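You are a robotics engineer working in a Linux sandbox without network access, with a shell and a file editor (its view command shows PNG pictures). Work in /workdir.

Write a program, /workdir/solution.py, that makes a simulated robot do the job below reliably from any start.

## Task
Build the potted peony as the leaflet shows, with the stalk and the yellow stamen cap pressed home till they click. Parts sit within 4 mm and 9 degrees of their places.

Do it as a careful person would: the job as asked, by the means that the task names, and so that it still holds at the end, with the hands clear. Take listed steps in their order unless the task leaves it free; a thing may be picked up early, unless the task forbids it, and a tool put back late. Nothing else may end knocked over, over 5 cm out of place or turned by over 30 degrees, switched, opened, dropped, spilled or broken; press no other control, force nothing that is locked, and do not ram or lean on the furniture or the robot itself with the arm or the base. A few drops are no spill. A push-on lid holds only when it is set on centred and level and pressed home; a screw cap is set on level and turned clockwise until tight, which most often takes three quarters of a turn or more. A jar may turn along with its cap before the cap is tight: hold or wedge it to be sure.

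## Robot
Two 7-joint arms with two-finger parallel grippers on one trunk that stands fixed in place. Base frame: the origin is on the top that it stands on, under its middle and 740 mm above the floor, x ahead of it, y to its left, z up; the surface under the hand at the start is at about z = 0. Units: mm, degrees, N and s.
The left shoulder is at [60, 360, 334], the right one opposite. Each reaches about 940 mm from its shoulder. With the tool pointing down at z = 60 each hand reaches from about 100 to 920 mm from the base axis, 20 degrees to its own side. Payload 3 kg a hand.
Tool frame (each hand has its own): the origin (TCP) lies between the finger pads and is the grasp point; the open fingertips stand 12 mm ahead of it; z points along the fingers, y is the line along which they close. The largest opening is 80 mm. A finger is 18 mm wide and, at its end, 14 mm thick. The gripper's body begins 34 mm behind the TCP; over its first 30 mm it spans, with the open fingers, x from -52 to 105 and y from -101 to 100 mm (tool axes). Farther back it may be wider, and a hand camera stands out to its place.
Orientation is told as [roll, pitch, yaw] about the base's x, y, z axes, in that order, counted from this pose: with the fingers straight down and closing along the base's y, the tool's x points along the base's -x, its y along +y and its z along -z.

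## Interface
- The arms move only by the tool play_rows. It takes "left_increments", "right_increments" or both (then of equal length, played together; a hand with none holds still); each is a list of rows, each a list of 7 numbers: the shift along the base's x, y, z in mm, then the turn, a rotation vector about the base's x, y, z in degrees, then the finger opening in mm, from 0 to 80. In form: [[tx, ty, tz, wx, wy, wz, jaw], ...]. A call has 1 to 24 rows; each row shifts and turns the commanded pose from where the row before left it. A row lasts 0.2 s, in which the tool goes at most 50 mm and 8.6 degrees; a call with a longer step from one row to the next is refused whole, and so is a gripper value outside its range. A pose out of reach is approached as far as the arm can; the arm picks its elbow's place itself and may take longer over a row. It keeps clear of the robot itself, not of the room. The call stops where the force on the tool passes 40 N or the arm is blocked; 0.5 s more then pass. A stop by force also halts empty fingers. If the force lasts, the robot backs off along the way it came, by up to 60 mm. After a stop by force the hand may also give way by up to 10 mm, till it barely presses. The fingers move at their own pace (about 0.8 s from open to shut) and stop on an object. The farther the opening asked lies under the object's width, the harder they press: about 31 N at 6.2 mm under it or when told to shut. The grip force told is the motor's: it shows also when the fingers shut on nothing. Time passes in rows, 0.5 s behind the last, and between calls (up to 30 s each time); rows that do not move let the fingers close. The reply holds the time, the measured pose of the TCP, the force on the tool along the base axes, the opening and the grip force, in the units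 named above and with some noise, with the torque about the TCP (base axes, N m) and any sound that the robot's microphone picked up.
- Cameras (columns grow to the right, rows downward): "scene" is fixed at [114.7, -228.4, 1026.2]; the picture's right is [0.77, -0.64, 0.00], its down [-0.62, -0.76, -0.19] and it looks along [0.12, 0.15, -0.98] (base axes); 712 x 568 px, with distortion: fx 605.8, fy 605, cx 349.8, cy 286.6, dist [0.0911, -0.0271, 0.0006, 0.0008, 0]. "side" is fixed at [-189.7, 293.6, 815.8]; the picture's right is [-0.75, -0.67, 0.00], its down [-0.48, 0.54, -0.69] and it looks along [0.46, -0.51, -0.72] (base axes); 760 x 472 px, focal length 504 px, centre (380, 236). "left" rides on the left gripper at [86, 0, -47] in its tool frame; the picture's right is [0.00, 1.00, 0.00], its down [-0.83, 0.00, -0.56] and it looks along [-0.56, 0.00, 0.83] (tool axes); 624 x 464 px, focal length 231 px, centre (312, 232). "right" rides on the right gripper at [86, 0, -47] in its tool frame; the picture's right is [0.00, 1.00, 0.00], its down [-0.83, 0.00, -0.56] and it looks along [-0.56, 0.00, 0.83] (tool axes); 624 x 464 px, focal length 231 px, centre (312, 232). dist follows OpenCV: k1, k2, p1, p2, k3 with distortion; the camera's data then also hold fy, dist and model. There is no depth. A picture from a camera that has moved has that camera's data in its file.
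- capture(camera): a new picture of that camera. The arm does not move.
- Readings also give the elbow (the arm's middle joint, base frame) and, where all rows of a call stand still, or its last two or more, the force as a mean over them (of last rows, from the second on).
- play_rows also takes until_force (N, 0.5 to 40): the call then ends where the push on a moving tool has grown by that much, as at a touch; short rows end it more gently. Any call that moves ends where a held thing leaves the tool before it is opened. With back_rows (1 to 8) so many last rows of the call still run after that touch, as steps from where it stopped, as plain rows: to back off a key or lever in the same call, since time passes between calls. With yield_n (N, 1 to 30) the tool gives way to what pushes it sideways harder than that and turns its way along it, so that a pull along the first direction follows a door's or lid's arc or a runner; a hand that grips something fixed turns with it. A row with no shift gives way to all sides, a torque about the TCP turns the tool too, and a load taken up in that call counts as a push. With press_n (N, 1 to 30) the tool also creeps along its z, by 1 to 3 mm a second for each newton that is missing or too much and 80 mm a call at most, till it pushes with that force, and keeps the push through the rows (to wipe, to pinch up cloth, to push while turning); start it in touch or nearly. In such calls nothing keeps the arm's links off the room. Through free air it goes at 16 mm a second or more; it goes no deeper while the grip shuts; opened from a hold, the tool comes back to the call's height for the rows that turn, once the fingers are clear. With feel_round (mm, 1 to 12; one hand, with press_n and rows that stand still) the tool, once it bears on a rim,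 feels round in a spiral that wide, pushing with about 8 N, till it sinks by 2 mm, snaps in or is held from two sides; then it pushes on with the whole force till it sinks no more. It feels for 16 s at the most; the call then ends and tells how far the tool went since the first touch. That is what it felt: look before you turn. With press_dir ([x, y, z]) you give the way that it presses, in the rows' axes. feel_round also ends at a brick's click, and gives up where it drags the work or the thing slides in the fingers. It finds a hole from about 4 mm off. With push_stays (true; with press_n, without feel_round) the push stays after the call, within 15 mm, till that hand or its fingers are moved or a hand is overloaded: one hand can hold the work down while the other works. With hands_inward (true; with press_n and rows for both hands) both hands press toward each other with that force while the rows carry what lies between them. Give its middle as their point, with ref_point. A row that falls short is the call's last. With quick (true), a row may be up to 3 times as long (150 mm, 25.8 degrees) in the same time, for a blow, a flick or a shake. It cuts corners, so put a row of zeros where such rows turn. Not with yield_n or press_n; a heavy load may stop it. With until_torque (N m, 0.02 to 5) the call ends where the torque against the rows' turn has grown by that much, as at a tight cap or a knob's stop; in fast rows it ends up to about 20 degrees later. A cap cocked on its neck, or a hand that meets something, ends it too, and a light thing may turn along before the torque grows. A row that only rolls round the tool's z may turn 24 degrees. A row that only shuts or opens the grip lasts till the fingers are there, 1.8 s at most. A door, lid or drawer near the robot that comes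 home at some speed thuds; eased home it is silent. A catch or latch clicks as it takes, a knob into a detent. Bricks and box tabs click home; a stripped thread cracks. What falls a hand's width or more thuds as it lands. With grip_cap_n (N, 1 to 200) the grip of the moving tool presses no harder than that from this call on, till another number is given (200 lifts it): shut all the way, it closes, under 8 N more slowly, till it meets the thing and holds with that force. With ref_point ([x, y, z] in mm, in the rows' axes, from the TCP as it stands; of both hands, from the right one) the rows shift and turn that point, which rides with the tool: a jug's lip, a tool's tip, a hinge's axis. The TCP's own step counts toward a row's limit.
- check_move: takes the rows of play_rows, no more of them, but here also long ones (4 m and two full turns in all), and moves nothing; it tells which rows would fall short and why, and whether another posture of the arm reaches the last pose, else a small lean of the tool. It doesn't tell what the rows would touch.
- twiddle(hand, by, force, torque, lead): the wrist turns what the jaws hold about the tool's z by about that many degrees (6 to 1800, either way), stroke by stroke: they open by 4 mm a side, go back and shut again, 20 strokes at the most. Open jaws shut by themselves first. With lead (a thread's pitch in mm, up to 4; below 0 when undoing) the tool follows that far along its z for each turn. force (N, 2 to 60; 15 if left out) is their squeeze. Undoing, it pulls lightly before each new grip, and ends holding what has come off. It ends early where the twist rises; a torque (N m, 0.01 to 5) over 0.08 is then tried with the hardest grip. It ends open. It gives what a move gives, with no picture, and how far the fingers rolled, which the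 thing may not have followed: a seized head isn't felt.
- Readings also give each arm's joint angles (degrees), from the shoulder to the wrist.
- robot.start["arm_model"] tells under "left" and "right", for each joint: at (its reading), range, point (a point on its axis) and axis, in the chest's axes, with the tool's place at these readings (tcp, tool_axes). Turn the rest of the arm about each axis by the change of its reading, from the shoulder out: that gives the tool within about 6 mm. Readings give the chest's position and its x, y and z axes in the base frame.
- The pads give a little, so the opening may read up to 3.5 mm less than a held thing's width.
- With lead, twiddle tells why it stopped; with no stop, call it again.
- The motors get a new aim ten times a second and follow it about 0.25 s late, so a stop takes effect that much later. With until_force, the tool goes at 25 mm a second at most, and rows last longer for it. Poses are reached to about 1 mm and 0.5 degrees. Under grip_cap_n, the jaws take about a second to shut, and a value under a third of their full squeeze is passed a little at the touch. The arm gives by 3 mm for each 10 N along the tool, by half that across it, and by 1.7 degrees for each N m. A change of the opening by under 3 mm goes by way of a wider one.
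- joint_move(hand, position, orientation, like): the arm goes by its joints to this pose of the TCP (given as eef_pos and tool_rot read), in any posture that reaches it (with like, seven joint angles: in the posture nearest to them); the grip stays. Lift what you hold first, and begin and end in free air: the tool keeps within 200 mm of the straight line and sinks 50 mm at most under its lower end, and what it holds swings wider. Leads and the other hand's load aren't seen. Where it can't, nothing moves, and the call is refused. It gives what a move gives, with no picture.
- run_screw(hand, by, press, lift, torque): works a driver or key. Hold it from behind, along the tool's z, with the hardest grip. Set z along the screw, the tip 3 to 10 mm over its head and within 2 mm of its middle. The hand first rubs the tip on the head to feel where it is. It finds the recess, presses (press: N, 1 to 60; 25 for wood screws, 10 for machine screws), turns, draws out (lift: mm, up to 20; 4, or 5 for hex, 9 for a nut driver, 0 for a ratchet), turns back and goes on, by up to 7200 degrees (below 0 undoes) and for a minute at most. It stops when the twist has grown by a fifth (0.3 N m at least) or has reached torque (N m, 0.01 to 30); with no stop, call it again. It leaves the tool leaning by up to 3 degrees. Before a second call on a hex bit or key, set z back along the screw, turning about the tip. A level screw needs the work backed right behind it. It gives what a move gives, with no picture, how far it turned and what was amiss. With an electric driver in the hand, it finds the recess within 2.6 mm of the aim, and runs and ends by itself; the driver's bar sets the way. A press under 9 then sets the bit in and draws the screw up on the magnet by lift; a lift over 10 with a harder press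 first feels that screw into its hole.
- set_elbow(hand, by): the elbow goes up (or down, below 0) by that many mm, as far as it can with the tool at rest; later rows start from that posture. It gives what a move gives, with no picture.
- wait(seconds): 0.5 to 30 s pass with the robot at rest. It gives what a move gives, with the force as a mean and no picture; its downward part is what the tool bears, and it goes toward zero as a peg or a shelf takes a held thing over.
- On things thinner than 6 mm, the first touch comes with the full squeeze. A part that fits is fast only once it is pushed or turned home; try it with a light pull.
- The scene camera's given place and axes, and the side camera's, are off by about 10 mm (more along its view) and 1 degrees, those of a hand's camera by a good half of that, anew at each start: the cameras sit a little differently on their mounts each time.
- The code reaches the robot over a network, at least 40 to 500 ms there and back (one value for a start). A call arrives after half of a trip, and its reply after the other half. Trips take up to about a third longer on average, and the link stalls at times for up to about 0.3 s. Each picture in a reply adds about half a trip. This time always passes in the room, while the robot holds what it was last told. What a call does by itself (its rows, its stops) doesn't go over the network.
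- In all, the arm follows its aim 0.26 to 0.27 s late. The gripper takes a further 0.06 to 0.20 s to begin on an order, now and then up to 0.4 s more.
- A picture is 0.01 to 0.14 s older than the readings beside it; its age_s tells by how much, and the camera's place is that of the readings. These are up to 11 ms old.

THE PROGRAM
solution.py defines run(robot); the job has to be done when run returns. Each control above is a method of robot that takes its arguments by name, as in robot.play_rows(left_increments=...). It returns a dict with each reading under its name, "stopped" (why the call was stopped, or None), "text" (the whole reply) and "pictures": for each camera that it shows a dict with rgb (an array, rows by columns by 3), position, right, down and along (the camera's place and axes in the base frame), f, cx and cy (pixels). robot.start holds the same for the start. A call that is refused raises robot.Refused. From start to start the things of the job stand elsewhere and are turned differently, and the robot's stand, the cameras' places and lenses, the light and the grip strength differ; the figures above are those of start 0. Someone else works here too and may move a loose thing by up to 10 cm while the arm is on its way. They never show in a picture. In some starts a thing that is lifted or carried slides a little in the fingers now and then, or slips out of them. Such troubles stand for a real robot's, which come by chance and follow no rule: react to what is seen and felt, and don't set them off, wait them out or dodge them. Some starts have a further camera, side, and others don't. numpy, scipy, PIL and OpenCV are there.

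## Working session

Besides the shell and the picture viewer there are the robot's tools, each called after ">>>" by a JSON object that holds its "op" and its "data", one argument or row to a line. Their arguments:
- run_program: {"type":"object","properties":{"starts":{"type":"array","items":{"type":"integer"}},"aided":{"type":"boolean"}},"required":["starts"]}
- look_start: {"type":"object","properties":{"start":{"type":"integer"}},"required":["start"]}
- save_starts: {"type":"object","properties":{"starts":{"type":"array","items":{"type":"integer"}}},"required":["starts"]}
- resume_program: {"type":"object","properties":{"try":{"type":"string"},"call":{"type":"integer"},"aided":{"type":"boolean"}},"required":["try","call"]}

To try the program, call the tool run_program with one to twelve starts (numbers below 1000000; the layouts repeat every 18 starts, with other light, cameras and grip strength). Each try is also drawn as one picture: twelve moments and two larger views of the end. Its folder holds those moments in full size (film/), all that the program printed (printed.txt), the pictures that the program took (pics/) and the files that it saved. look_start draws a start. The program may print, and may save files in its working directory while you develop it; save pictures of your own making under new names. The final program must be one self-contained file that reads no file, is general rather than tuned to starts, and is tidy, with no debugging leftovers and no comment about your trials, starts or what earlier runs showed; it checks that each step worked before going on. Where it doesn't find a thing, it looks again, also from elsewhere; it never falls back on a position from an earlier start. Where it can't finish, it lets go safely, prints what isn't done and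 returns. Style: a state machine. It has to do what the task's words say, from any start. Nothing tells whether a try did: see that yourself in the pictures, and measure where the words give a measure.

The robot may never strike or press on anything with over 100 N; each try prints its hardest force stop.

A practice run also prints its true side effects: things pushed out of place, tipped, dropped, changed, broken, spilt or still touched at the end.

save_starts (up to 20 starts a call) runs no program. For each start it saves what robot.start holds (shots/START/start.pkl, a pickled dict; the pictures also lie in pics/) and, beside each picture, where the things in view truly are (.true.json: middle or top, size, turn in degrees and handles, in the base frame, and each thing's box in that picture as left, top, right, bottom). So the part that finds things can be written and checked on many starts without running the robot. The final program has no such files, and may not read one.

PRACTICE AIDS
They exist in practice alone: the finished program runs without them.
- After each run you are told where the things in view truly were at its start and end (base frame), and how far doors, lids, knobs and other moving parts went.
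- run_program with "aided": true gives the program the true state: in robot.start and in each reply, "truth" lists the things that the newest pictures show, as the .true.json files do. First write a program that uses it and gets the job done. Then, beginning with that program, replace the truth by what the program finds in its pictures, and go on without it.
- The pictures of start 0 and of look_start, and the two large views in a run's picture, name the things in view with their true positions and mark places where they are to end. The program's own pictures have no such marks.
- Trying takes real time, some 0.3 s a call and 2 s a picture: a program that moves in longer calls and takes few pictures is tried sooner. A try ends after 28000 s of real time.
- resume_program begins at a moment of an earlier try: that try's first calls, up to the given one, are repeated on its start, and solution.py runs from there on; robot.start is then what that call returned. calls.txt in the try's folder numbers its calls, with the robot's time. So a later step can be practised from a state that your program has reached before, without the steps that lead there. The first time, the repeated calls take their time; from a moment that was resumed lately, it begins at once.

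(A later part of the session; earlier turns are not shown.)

>>> {"op": "run_program", "data": {
  "starts": [103,115,116,117,118,119,120,121,122,123,124]
}}

```text
start 103: the program ran to its end; ended at 1168 s after 726 calls; force stops 0; side effects: none; picture: runs/056_start103/film.png
truly, at the start (base frame, mm): weighted pot middle [433.0, -122.0, 41.0], turned -172.0 degrees; large leaf spray middle [431.0, 80.0, 18.0], turned -90.0 degrees; stem sleeve middle [100.0, 61.0, 13.0], turned -174.0 degrees; small leaf spray middle [296.0, 77.0, 18.0], turned 71.0 degrees; stem sleeve middle [545.0, -398.0, 13.0], turned -12.0 degrees; calyx middle [155.0, -151.0, 7.0], turned -18.0 degrees; large petal ring middle [151.0, -31.0, 16.0], turned 170.0 degrees; medium petal ring middle [379.0, -263.0, 24.0], turned -79.0 degrees; small petal ring middle [402.0, -360.0, 22.0], turned -84.0 degrees; flower stalk middle [482.0, -351.0, 113.0], turned -90.0 degrees; stamen cap middle [265.0, -242.0, 18.0], turned -121.0 degrees; leaflet middle [625.0, -100.0, 133.0], turned -90.0 degrees; teal t-shirt middle [493.0, -572.0, 26.0]; shirt basket middle [495.0, -580.0, 30.0], turned -90.0 degrees; peony board middle [365.0, -100.0, 18.0], turned -90.0 degrees
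truly, at the end (base frame, mm): weighted pot middle [433.0, -122.0, 41.0], turned -172.0 degrees; large leaf spray middle [420.0, -115.0, 110.0], turned 152.0 degrees; stem sleeve middle [434.0, -122.0, 169.0], turned -129.0 degrees; small leaf spray middle [423.0, -128.0, 150.0], turned -149.0 degrees; stem sleeve middle [433.0, -121.0, 128.0], turned 1.0 degrees; calyx middle [433.0, -119.0, 189.0], turned 108.0 degrees; large petal ring middle [432.0, -122.0, 212.0], turned -73.0 degrees; medium petal ring middle [433.0, -121.0, 228.0], turned -139.0 degrees; small petal ring middle [432.0, -122.0, 241.0], turned -39.0 degrees; flower stalk middle [433.0, -122.0, 149.0], turned -59.0 degrees; stamen cap middle [433.0, -122.0, 255.0], turned -89.0 degrees; folded teal t-shirt middle [450.0, 315.0, 31.0], turned -89.0 degrees; folded teal t-shirt middle [460.0, 320.0, 10.0], turned -91.0 degrees; teal t-shirt middle [493.0, -572.0, 26.0]; shirt basket middle [495.0, -580.0, 30.0], turned -90.0 degrees
large petal ring: the hand has no room to thread it
stamen cap: the right arm was stopped on its way: stopped (right hand): the held thing left the tool; the commanded pose is now the measured one
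The peony is built.

start 115: the program ran to its end; ended at 1157 s after 617 calls; force stops 0; side effects: none; picture: runs/056_start115/film.png
truly, at the start (base frame, mm): weighted pot middle [213.0, -67.0, 40.0], turned -167.0 degrees; large leaf spray middle [431.0, 180.0, 18.0], turned -90.0 degrees; stem sleeve middle [287.0, 100.0, 21.0], turned 21.0 degrees; small leaf spray middle [258.0, 280.0, 12.0], turned -94.0 degrees; stem sleeve middle [191.0, 110.0, 13.0], turned 54.0 degrees; calyx middle [434.0, 2.0, 15.0], turned 94.0 degrees; large petal ring middle [435.0, -140.0, 24.0], turned -90.0 degrees; medium petal ring middle [272.0, -276.0, 24.0], turned -34.0 degrees; small petal ring middle [149.0, 180.0, 14.0], turned 148.0 degrees; flower stalk middle [481.0, -251.0, 113.0], turned -90.0 degrees; stamen cap middle [306.0, -146.0, 18.0], turned 43.0 degrees; teal t-shirt middle [493.0, -472.0, 26.0]; leaflet middle [625.0, 0.0, 133.0], turned -90.0 degrees; shirt basket middle [495.0, -480.0, 30.0], turned -90.0 degrees; folded teal t-shirt middle [450.0, 415.0, 31.0], turned -89.0 degrees; folded teal t-shirt middle [460.0, 419.0, 10.0], turned -91.0 degrees
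truly, at the end (base frame, mm): weighted pot middle [248.0, -46.0, 41.0], turned -171.0 degrees; large leaf spray middle [260.0, -38.0, 110.0], turned 31.0 degrees; stem sleeve middle [247.0, -46.0, 128.0], turned -23.0 degrees; small leaf spray middle [238.0, -53.0, 150.0], turned -149.0 degrees; stem sleeve middle [248.0, -47.0, 169.0], turned 158.0 degrees; calyx middle [246.0, -45.0, 189.0], turned 144.0 degrees; large petal ring middle [248.0, -46.0, 212.0], turned 133.0 degrees; medium petal ring middle [248.0, -45.0, 228.0], turned -106.0 degrees; small petal ring middle [248.0, -45.0, 241.0], turned -152.0 degrees; flower stalk middle [248.0, -46.0, 149.0], turned -45.0 degrees; stamen cap middle [248.0, -46.0, 255.0], turned 58.0 degrees; folded teal t-shirt middle [450.0, 415.0, 31.0], turned -89.0 degrees; teal t-shirt middle [493.0, -472.0, 26.0]; folded teal t-shirt middle [460.0, 419.0, 10.0], turned -91.0 degrees; shirt basket middle [495.0, -480.0, 30.0], turned -90.0 degrees
The peony is built.

start 116: the program ran to its end; ended at 1086 s after 639 calls; force stops 0; side effects: none; picture: runs/056_start116/film.png
truly, at the start (base frame, mm): weighted pot middle [377.0, -30.0, 41.0], turned -70.0 degrees; large leaf spray middle [431.0, 130.0, 18.0], turned -90.0 degrees; stem sleeve middle [178.0, 190.0, 13.0], turned 72.0 degrees; small leaf spray middle [139.0, 96.0, 10.0], turned 97.0 degrees; stem sleeve middle [471.0, 228.0, 21.0], turned -107.0 degrees; calyx middle [291.0, 80.0, 15.0], turned -94.0 degrees; large petal ring middle [435.0, -190.0, 24.0], turned -90.0 degrees; medium petal ring middle [300.0, -226.0, 24.0], turned -54.0 degrees; small petal ring middle [184.0, -23.0, 14.0], turned -86.0 degrees; flower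 stalk middle [482.0, -301.0, 113.0], turned -90.0 degrees; stamen cap middle [287.0, -339.0, 10.0], turned -135.0 degrees; leaflet middle [632.0, -38.0, 133.0], turned -90.0 degrees; folded teal t-shirt middle [450.0, 365.0, 31.0], turned -89.0 degrees; folded teal t-shirt middle [460.0, 370.0, 10.0], turned -91.0 degrees; teal t-shirt middle [493.0, -522.0, 26.0]; shirt basket middle [495.0, -530.0, 30.0], turned -90.0 degrees
truly, at the end (base frame, mm): weighted pot middle [377.0, -30.0, 41.0], turned -70.0 degrees; large leaf spray middle [377.0, -45.0, 110.0], turned -91.0 degrees; stem sleeve middle [377.0, -29.0, 169.0], turned 89.0 degrees; small leaf spray middle [388.0, -35.0, 150.0], turned -30.0 degrees; stem sleeve middle [377.0, -29.0, 128.0], turned 80.0 degrees; calyx middle [375.0, -30.0, 189.0], turned -159.0 degrees; large petal ring middle [378.0, -30.0, 212.0], turned -60.0 degrees; medium petal ring middle [378.0, -30.0, 228.0], turned 128.0 degrees; small petal ring middle [378.0, -29.0, 241.0], turned -127.0 degrees; flower stalk middle [377.0, -30.0, 149.0], turned -45.0 degrees; stamen cap middle [377.0, -30.0, 257.0], turned -14.0 degrees; folded teal t-shirt middle [450.0, 365.0, 31.0], turned -89.0 degrees; folded teal t-shirt middle [460.0, 370.0, 10.0], turned -91.0 degrees; teal t-shirt middle [493.0, -522.0, 26.0]; shirt basket middle [495.0, -530.0, 30.0], turned -90.0 degrees
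The peony is built.

start 117: the program ran to its end; ended at 1101 s after 684 calls; force stops 0; side effects: none; picture: runs/056_start117/film.png
truly, at the start (base frame, mm): weighted pot middle [345.0, 0.0, 41.0], turned -90.0 degrees; large leaf spray middle [431.0, 180.0, 18.0], turned -90.0 degrees; stem sleeve middle [245.0, 79.0, 21.0], turned -89.0 degrees; small leaf spray middle [260.0, 256.0, 18.0], turned 158.0 degrees; stem sleeve middle [429.0, -21.0, 21.0], turned -60.0 degrees; calyx middle [250.0, -29.0, 15.0], turned 36.0 degrees; large petal ring middle [435.0, -140.0, 24.0], turned -90.0 degrees; medium petal ring middle [219.0, -327.0, 16.0], turned 35.0 degrees; small petal ring middle [161.0, -10.0, 14.0], turned 164.0 degrees; flower stalk middle [482.0, -251.0, 113.0], turned -90.0 degrees; stamen cap middle [207.0, -136.0, 8.0], turned 93.0 degrees; leaflet middle [625.0, 0.0, 133.0], turned -90.0 degrees; teal t-shirt middle [493.0, -472.0, 26.0]; shirt basket middle [495.0, -480.0, 30.0], turned -90.0 degrees
truly, at the end (base frame, mm): weighted pot middle [345.0, 0.0, 41.0], turned -90.0 degrees; large leaf spray middle [346.0, -15.0, 110.0], turned -89.0 degrees; stem sleeve middle [345.0, 0.0, 169.0], turned -133.0 degrees; small leaf spray middle [335.0, -7.0, 150.0], turned -149.0 degrees; stem sleeve middle [346.0, 0.0, 128.0], turned 105.0 degrees; calyx middle [344.0, 3.0, 189.0], turned 105.0 degrees; large petal ring middle [345.0, -1.0, 212.0], turned -66.0 degrees; medium petal ring middle [346.0, 0.0, 228.0], turned -142.0 degrees; small petal ring middle [345.0, 0.0, 241.0], turned 119.0 degrees; flower stalk middle [345.0, 0.0, 149.0], turned -45.0 degrees; stamen cap middle [345.0, 0.0, 255.0],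 turned 168.0 degrees; folded teal t-shirt middle [450.0, 415.0, 31.0], turned -89.0 degrees; teal t-shirt middle [493.0, -472.0, 26.0]; folded teal t-shirt middle [460.0, 420.0, 10.0], turned -91.0 degrees; shirt basket middle [495.0, -480.0, 30.0], turned -90.0 degrees
The peony is built.

start 118: the program ran to its end; ended at 968 s after 603 calls; force stops 0; side effects: none; picture: runs/056_start118/film.png
truly, at the start (base frame, mm): weighted pot middle [196.0, 7.0, 38.0], turned 5.0 degrees; large leaf spray middle [446.0, 142.0, 18.0], turned -179.0 degrees; stem sleeve middle [312.0, 293.0, 6.0], turned -179.0 degrees; small leaf spray middle [217.0, 178.0, 18.0], turned -138.0 degrees; stem sleeve middle [469.0, -18.0, 21.0], turned -13.0 degrees; calyx middle [154.0, -141.0, 7.0], turned 128.0 degrees; large petal ring middle [430.0, -158.0, 24.0], turned 85.0 degrees; medium petal ring middle [249.0, -318.0, 16.0], turned 64.0 degrees; small petal ring middle [319.0, -141.0, 22.0], turned 36.0 degrees; flower stalk middle [479.0, -249.0, 113.0], turned -90.0 degrees; stamen cap middle [312.0, 18.0, 18.0], turned 38.0 degrees; leaflet middle [625.0, 0.0, 133.0], turned -90.0 degrees; peony board middle [365.0, 0.0, 18.0], turned -90.0 degrees; teal t-shirt middle [493.0, -472.0, 26.0]; shirt basket middle [495.0, -480.0, 30.0], turned -90.0 degrees; folded teal t-shirt middle [450.0, 415.0, 31.0], turned -89.0 degrees
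truly, at the end (base frame, mm): weighted pot middle [178.0, 6.0, 33.0], turned 7.0 degrees; large leaf spray middle [192.0, 15.0, 102.0], turned 31.0 degrees; stem sleeve middle [179.0, 6.0, 120.0], turned -37.0 degrees; small leaf spray middle [190.0, 1.0, 142.0], turned -29.0 degrees; stem sleeve middle [178.0, 6.0, 161.0], turned -67.0 degrees; calyx middle [179.0, 4.0, 181.0], turned -67.0 degrees; large petal ring middle [179.0, 6.0, 204.0], turned -40.0 degrees; medium petal ring middle [177.0, 6.0, 220.0], turned 9.0 degrees; small petal ring middle [179.0, 6.0, 233.0], turned 96.0 degrees; flower stalk middle [178.0, 6.0, 141.0], turned -30.0 degrees; stamen cap middle [178.0, 6.0, 247.0], turned 112.0 degrees; folded teal t-shirt middle [450.0, 415.0, 31.0], turned -89.0 degrees; teal t-shirt middle [493.0, -472.0, 26.0]; folded teal t-shirt middle [460.0, 420.0, 10.0], turned -91.0 degrees; shirt basket middle [495.0, -480.0, 30.0], turned -90.0 degrees
medium petal ring: it has swung in the fingers
small petal ring: no free way for the arm
The peony is built.

start 119: the program ran to its end; ended at 1126 s after 611 calls; force stops 0; side effects: none; picture: runs/056_start119/film.png
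truly, at the start (base frame, mm): weighted pot middle [329.0, -6.0, 41.0], turned -135.0 degrees; large leaf spray middle [431.0, 180.0, 18.0], turned -90.0 degrees; stem sleeve middle [287.0, 110.0, 21.0], turned 35.0 degrees; small leaf spray middle [255.0, 244.0, 18.0], turned 62.0 degrees; stem sleeve middle [353.0, -117.0, 21.0], turned 109.0 degrees; calyx middle [209.0, -73.0, 8.0], turned 107.0 degrees; large petal ring middle [461.0, -144.0, 24.0], turned -90.0 degrees; medium petal ring middle [231.0, -200.0, 24.0], turned -3.0 degrees; small petal ring middle [162.0, 8.0, 14.0], turned 20.0 degrees; flower stalk middle [479.0, -249.0, 113.0], turned -90.0 degrees; stamen cap middle [374.0, -201.0, 18.0], turned 138.0 degrees; leaflet middle [625.0, 0.0, 133.0], turned -90.0 degrees; teal t-shirt middle [493.0, -472.0, 26.0]; peony board middle [365.0, 0.0, 18.0], turned -90.0 degrees; folded teal t-shirt middle [450.0, 415.0, 31.0], turned -89.0 degrees; shirt basket middle [495.0, -480.0, 30.0], turned -90.0 degrees
truly, at the end (base frame, mm): weighted pot middle [329.0, -6.0, 41.0], turned -135.0 degrees; large leaf spray middle [331.0, -22.0, 110.0], turned -86.0 degrees; stem sleeve middle [329.0, -6.0, 169.0], turned 120.0 degrees; small leaf spray middle [320.0, -13.0, 150.0], turned -146.0 degrees; stem sleeve middle [329.0, -6.0, 128.0], turned 140.0 degrees; calyx middle [327.0, -4.0, 189.0], turned 145.0 degrees; large petal ring middle [329.0, -7.0, 212.0], turned -92.0 degrees; medium petal ring middle [329.0, -5.0, 228.0], turned -104.0 degrees; small petal ring middle [329.0, -6.0, 241.0], turned 65.0 degrees; flower stalk middle [329.0, -6.0, 149.0], turned -45.0 degrees; stamen cap middle [329.0, -6.0, 255.0], turned 93.0 degrees; folded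 teal t-shirt middle [450.0, 415.0, 31.0], turned -89.0 degrees; teal t-shirt middle [493.0, -472.0, 26.0]; folded teal t-shirt middle [460.0, 420.0, 10.0], turned -91.0 degrees; shirt basket middle [495.0, -480.0, 30.0], turned -90.0 degrees
medium petal ring: the hand has no room to thread it
The peony is built.

start 120: the program ran to its end; ended at 1060 s after 678 calls; force stops 0; side effects: none; picture: runs/056_start120/film.png
truly, at the start (base frame, mm): weighted pot middle [265.0, -97.0, 41.0], turned -169.0 degrees; large leaf spray middle [431.0, 80.0, 18.0], turned -90.0 degrees; stem sleeve middle [182.0, 55.0, 13.0], turned -170.0 degrees; small leaf spray middle [168.0, 172.0, 10.0], turned 58.0 degrees; stem sleeve middle [418.0, -90.0, 21.0], turned -113.0 degrees; calyx middle [293.0, 136.0, 15.0], turned -31.0 degrees; large petal ring middle [377.0, -251.0, 24.0], turned -76.0 degrees; medium petal ring middle [186.0, -341.0, 16.0], turned 88.0 degrees; small petal ring middle [208.0, -233.0, 16.0], turned 113.0 degrees; flower stalk middle [482.0, -351.0, 113.0], turned -90.0 degrees; stamen cap middle [434.0, -368.0, 18.0], turned -132.0 degrees; leaflet middle [626.0, -91.0, 133.0], turned -90.0 degrees; teal t-shirt middle [493.0, -572.0, 26.0]; shirt basket middle [495.0, -580.0, 30.0], turned -90.0 degrees; peony board middle [365.0, -100.0, 18.0], turned -90.0 degrees
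truly, at the end (base frame, mm): weighted pot middle [265.0, -97.0, 41.0], turned -169.0 degrees; large leaf spray middle [251.0, -90.0, 110.0], turned 152.0 degrees; stem sleeve middle [266.0, -97.0, 169.0], turned 130.0 degrees; small leaf spray middle [265.0, -85.0, 150.0], turned 93.0 degrees; stem sleeve middle [266.0, -97.0, 128.0], turned 28.0 degrees; calyx middle [263.0, -98.0, 189.0], turned -152.0 degrees; large petal ring middle [265.0, -97.0, 212.0], turned -152.0 degrees; medium petal ring middle [265.0, -97.0, 228.0], turned 113.0 degrees; small petal ring middle [265.0, -98.0, 241.0], turned 69.0 degrees; flower stalk middle [265.0, -97.0, 149.0], turned -45.0 degrees; stamen cap middle [265.0, -97.0, 255.0], turned -102.0 degrees; folded teal t-shirt middle [450.0, 315.0, 31.0], turned -89.0 degrees; folded teal t-shirt middle [460.0, 319.0, 10.0], turned -91.0 degrees; teal t-shirt middle [493.0, -572.0, 26.0]; shirt basket middle [495.0, -580.0, 30.0], turned -90.0 degrees
large leaf spray: it has moved
large leaf spray: it is not where it was seen
small petal ring: it is not where it was seen
The peony is built.

start 121: the program ran to its end; ended at 1108 s after 664 calls; force stops 0; side effects: none; picture: runs/056_start121/film.png
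truly, at the start (base frame, mm): weighted pot middle [433.0, -122.0, 41.0], turned -172.0 degrees; large leaf spray middle [431.0, 80.0, 18.0], turned -90.0 degrees; stem sleeve middle [100.0, 61.0, 13.0], turned -174.0 degrees; small leaf spray middle [296.0, 77.0, 18.0], turned 71.0 degrees; stem sleeve middle [545.0, -398.0, 13.0], turned -12.0 degrees; calyx middle [155.0, -151.0, 7.0], turned -18.0 degrees; large petal ring middle [151.0, -31.0, 16.0], turned 170.0 degrees; medium petal ring middle [379.0, -263.0, 24.0], turned -79.0 degrees; small petal ring middle [402.0, -360.0, 22.0], turned -84.0 degrees; flower stalk middle [482.0, -351.0, 113.0], turned -90.0 degrees; stamen cap middle [265.0, -242.0, 18.0], turned -121.0 degrees; leaflet middle [625.0, -100.0, 133.0], turned -90.0 degrees; peony board middle [365.0, -100.0, 18.0], turned -90.0 degrees; teal t-shirt middle [493.0, -572.0, 26.0]; shirt basket middle [495.0, -580.0, 30.0], turned -90.0 degrees; folded teal t-shirt middle [450.0, 315.0, 31.0], turned -89.0 degrees
truly, at the end (base frame, mm): weighted pot middle [433.0, -122.0, 41.0], turned -172.0 degrees; large leaf spray middle [437.0, -136.0, 110.0], turned -78.0 degrees; stem sleeve middle [433.0, -122.0, 169.0], turned -133.0 degrees; small leaf spray middle [430.0, -110.0, 150.0], turned 102.0 degrees; stem sleeve middle [433.0, -122.0, 128.0], turned -10.0 degrees; calyx middle [433.0, -120.0, 189.0], turned 107.0 degrees; large petal ring middle [433.0, -122.0, 212.0], turned -59.0 degrees; medium petal ring middle [433.0, -122.0, 228.0], turned -136.0 degrees; small petal ring middle [432.0, -122.0, 241.0], turned -40.0 degrees; flower stalk middle [433.0, -122.0, 149.0], turned -60.0 degrees; stamen cap middle [433.0, -122.0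, 255.0], turned 147.0 degrees; folded teal t-shirt middle [450.0, 315.0, 31.0], turned -89.0 degrees; folded teal t-shirt middle [460.0, 320.0, 10.0], turned -91.0 degrees; teal t-shirt middle [493.0, -572.0, 26.0]; shirt basket middle [495.0, -580.0, 30.0], turned -90.0 degrees
large petal ring: the hand has no room to thread it
The peony is built.

start 122: the program ran to its end; ended at 973 s after 611 calls; force stops 0; side effects: none; picture: runs/056_start122/film.png
truly, at the start (base frame, mm): weighted pot middle [294.0, 33.0, 41.0], turned -94.0 degrees; large leaf spray middle [431.0, 130.0, 18.0], turned -90.0 degrees; stem sleeve middle [257.0, 166.0, 21.0], turned 30.0 degrees; small leaf spray middle [139.0, 110.0, 10.0], turned -171.0 degrees; stem sleeve middle [383.0, 218.0, 21.0], turned -156.0 degrees; calyx middle [483.0, -37.0, 15.0], turned 158.0 degrees; large petal ring middle [435.0, -190.0, 24.0], turned -90.0 degrees; medium petal ring middle [275.0, -396.0, 16.0], turned -10.0 degrees; small petal ring middle [242.0, -214.0, 22.0], turned 39.0 degrees; flower stalk middle [482.0, -301.0, 113.0], turned -90.0 degrees; stamen cap middle [295.0, -64.0, 18.0], turned -55.0 degrees; folded teal t-shirt middle [450.0, 365.0, 31.0], turned -89.0 degrees; leaflet middle [625.0, -50.0, 133.0], turned -90.0 degrees; folded teal t-shirt middle [460.0, 369.0, 10.0], turned -91.0 degrees; teal t-shirt middle [493.0, -522.0, 26.0]
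truly, at the end (base frame, mm): weighted pot middle [294.0, 33.0, 41.0], turned -94.0 degrees; large leaf spray middle [280.0, 28.0, 110.0], turned -164.0 degrees; stem sleeve middle [294.0, 34.0, 169.0], turned 46.0 degrees; small leaf spray middle [285.0, 41.0, 150.0], turned 134.0 degrees; stem sleeve middle [294.0, 32.0, 128.0], turned -112.0 degrees; calyx middle [291.0, 33.0, 189.0], turned -157.0 degrees; large petal ring middle [294.0, 32.0, 212.0], turned -46.0 degrees; medium petal ring middle [295.0, 33.0, 228.0], turned 175.0 degrees; small petal ring middle [294.0, 33.0, 241.0], turned 110.0 degrees; flower stalk middle [294.0, 33.0, 149.0], turned -15.0 degrees; stamen cap middle [294.0, 33.0, 255.0], turned -46.0 degrees; folded teal t-shirt middle [450.0, 365.0, 31.0], turned -89.0 degrees; folded teal t-shirt middle [460.0, 369.0, 10.0], turned -91.0 degrees; teal t-shirt middle [493.0, -522.0, 26.0]; shirt basket middle [495.0, -530.0, 30.0], turned -90.0 degrees
small leaf spray: it has swung in the fingers
large petal ring: the fingers did not shut on it
The peony is built.

start 123: the program ran to its end; ended at 1380 s after 735 calls; force stops 0; side effects: none; picture: runs/056_start123/film.png
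truly, at the start (base frame, mm): weighted pot middle [297.0, -67.0, 41.0], turned -173.0 degrees; large leaf spray middle [431.0, 180.0, 18.0], turned -90.0 degrees; stem sleeve middle [408.0, 99.0, 21.0], turned -78.0 degrees; small leaf spray middle [248.0, 279.0, 13.0], turned -104.0 degrees; stem sleeve middle [443.0, 275.0, 21.0], turned 169.0 degrees; calyx middle [279.0, 139.0, 15.0], turned 32.0 degrees; large petal ring middle [435.0, -140.0, 24.0], turned -90.0 degrees; medium petal ring middle [274.0, -194.0, 24.0], turned 97.0 degrees; small petal ring middle [233.0, -325.0, 14.0], turned 98.0 degrees; flower stalk middle [481.0, -251.0, 113.0], turned -90.0 degrees; stamen cap middle [201.0, -41.0, 8.0], turned -70.0 degrees; leaflet middle [625.0, 0.0, 133.0], turned -90.0 degrees; teal t-shirt middle [493.0, -472.0, 26.0]; shirt basket middle [495.0, -480.0, 30.0], turned -90.0 degrees; folded teal t-shirt middle [450.0, 415.0, 31.0], turned -89.0 degrees; peony board middle [365.0, 0.0, 18.0], turned -90.0 degrees
truly, at the end (base frame, mm): weighted pot middle [297.0, -67.0, 41.0], turned -173.0 degrees; large leaf spray middle [286.0, -57.0, 110.0], turned 137.0 degrees; stem sleeve middle [297.0, -67.0, 128.0], turned 127.0 degrees; small leaf spray middle [299.0, -56.0, 150.0], turned 77.0 degrees; stem sleeve middle [296.0, -67.0, 169.0], turned -173.0 degrees; calyx middle [295.0, -65.0, 189.0], turned 124.0 degrees; large petal ring middle [298.0, -68.0, 212.0], turned -16.0 degrees; medium petal ring middle [297.0, -68.0, 228.0], turned 114.0 degrees; small petal ring middle [296.0, -68.0, 241.0], turned -23.0 degrees; flower stalk middle [297.0, -67.0, 149.0], turned -45.0 degrees; stamen cap middle [297.0, -67.0, 255.0], turned -136.0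 degrees; folded teal t-shirt middle [450.0, 415.0, 31.0], turned -89.0 degrees; teal t-shirt middle [493.0, -472.0, 26.0]; folded teal t-shirt middle [460.0, 420.0, 10.0], turned -91.0 degrees; shirt basket middle [495.0, -480.0, 30.0], turned -90.0 degrees
medium petal ring: it is not where it was seen
stamen cap: it is not where it was seen
stamen cap: it is not where it was seen
The peony is built.

start 124: the program ran to its end; ended at 1245 s after 749 calls; force stops 0; side effects: none; picture: runs/056_start124/film.png
truly, at the start (base frame, mm): weighted pot middle [377.0, -3.0, 41.0], turned -106.0 degrees; large leaf spray middle [381.0, 180.0, 18.0], turned -90.0 degrees; stem sleeve middle [83.0, 214.0, 13.0], turned 157.0 degrees; small leaf spray middle [249.0, 188.0, 18.0], turned 85.0 degrees; stem sleeve middle [292.0, 71.0, 21.0], turned 121.0 degrees; calyx middle [87.0, 48.0, 7.0], turned -1.0 degrees; large petal ring middle [397.0, -128.0, 24.0], turned -179.0 degrees; medium petal ring middle [246.0, -134.0, 24.0], turned -146.0 degrees; small petal ring middle [193.0, 3.0, 22.0], turned -63.0 degrees; flower stalk middle [432.0, -251.0, 113.0], turned -90.0 degrees; stamen cap middle [412.0, -218.0, 18.0], turned 171.0 degrees; leaflet middle [575.0, 0.0, 133.0], turned -90.0 degrees; folded teal t-shirt middle [400.0, 415.0, 31.0], turned -89.0 degrees; folded teal t-shirt middle [410.0, 420.0, 10.0], turned -91.0 degrees; peony board middle [315.0, 0.0, 18.0], turned -90.0 degrees
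truly, at the end (base frame, mm): weighted pot middle [377.0, -3.0, 41.0], turned -106.0 degrees; large leaf spray middle [389.0, 6.0, 110.0], turned 31.0 degrees; stem sleeve middle [377.0, -3.0, 169.0], turned -143.0 degrees; small leaf spray middle [376.0, 9.0, 150.0], turned 91.0 degrees; stem sleeve middle [377.0, -3.0, 128.0], turned -167.0 degrees; calyx middle [379.0, -2.0, 189.0], turned 12.0 degrees; large petal ring middle [376.0, -4.0, 212.0], turned -131.0 degrees; medium petal ring middle [378.0, -4.0, 228.0], turned 156.0 degrees; small petal ring middle [376.0, -3.0, 241.0], turned -33.0 degrees; flower stalk middle [377.0, -3.0, 149.0], turned 26.0 degrees; stamen cap middle [377.0, -3.0, 257.0], turned 130.0 degrees; folded teal t-shirt middle [400.0, 415.0, 31.0], turned -89.0 degrees; teal t-shirt middle [443.0, -472.0, 26.0]; folded teal t-shirt middle [410.0, 420.0, 10.0], turned -91.0 degrees; shirt basket middle [445.0, -480.0, 30.0], turned -90.0 degrees
stalk: it did not go on
upper sleeve: no free way for the arm
upper sleeve: the left arm was stopped on its way: stopped (left hand): the held thing left the tool; the commanded pose is now the measured one
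The peony is built.
```

View /workdir/runs/056_start124/film.png

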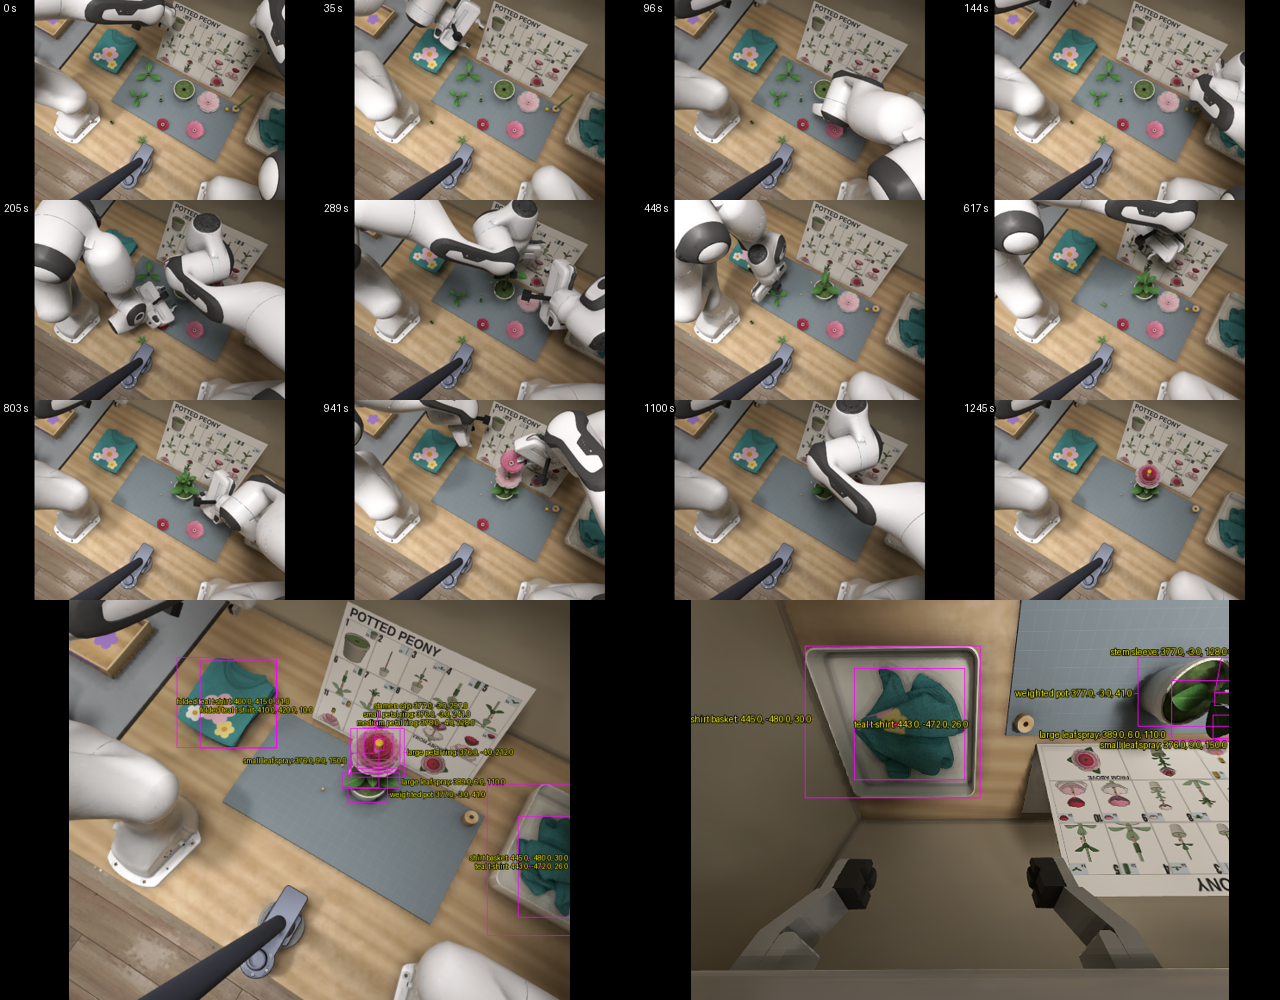

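```bash
cd /workdir; md5sum solution.py runs/056_start124/solution.py; grep -n "^import\|^from" solution.py; grep -n -i "dbg\|pickle\| open(\|truth\|trial" solution.py; grep -n "#" solution.py | grep -v "# -----" | cut -c1-150; sed -n 1,14p solution.py
```

```text
0a2468aec5d0890ea5d26d6d561e136e  solution.py
0a2468aec5d0890ea5d26d6d561e136e  runs/056_start124/solution.py
6:import itertools
7:import re
8:from dataclasses import dataclass, replace
9:from functools import cached_property
11:import cv2
12:import numpy as np
13:from scipy.interpolate import CubicSpline
14:from scipy.optimize import least_squares
15:from scipy.spatial.distance import cdist
16:from scipy.spatial.transform import Rotation
870:# In the leaflet's order.
973:# Waypoints keep within these joint angles if they can: the robot may swap a more strained posture for another.
1182:    # readings
1226:    # planning
1255:    # motion
1365:            # A part that has swung between the fingers bears on the ground: the hand gives way.
1445:# Eye and target for the left hand in the mat's frame, and the camera's roll; the right hand's are mirrored.
1460:# Chroma less that of the mat, which takes out the cast of the camera and the light.
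1688:    # what is known
1737:                # The shirts come last, since their printed flowers have the colours of parts.
1767:    # looking
1813:                # So short a part shows its axis less well than the fingers set it.
1819:    # ways to take and to put
2044:    # states
"""Builds the potted peony of the leaflet.

Lengths are in mm and angles in degrees; a pose is a 4 x 4 matrix in the base frame. The pose of a part has its
origin in the middle of the part's foot and its z along the part's bore, upward in the finished plant.
"""
import itertools
import re
from dataclasses import dataclass, replace
from functools import cached_property

import cv2
import numpy as np
from scipy.interpolate import CubicSpline
from scipy.optimize import least_squares
```

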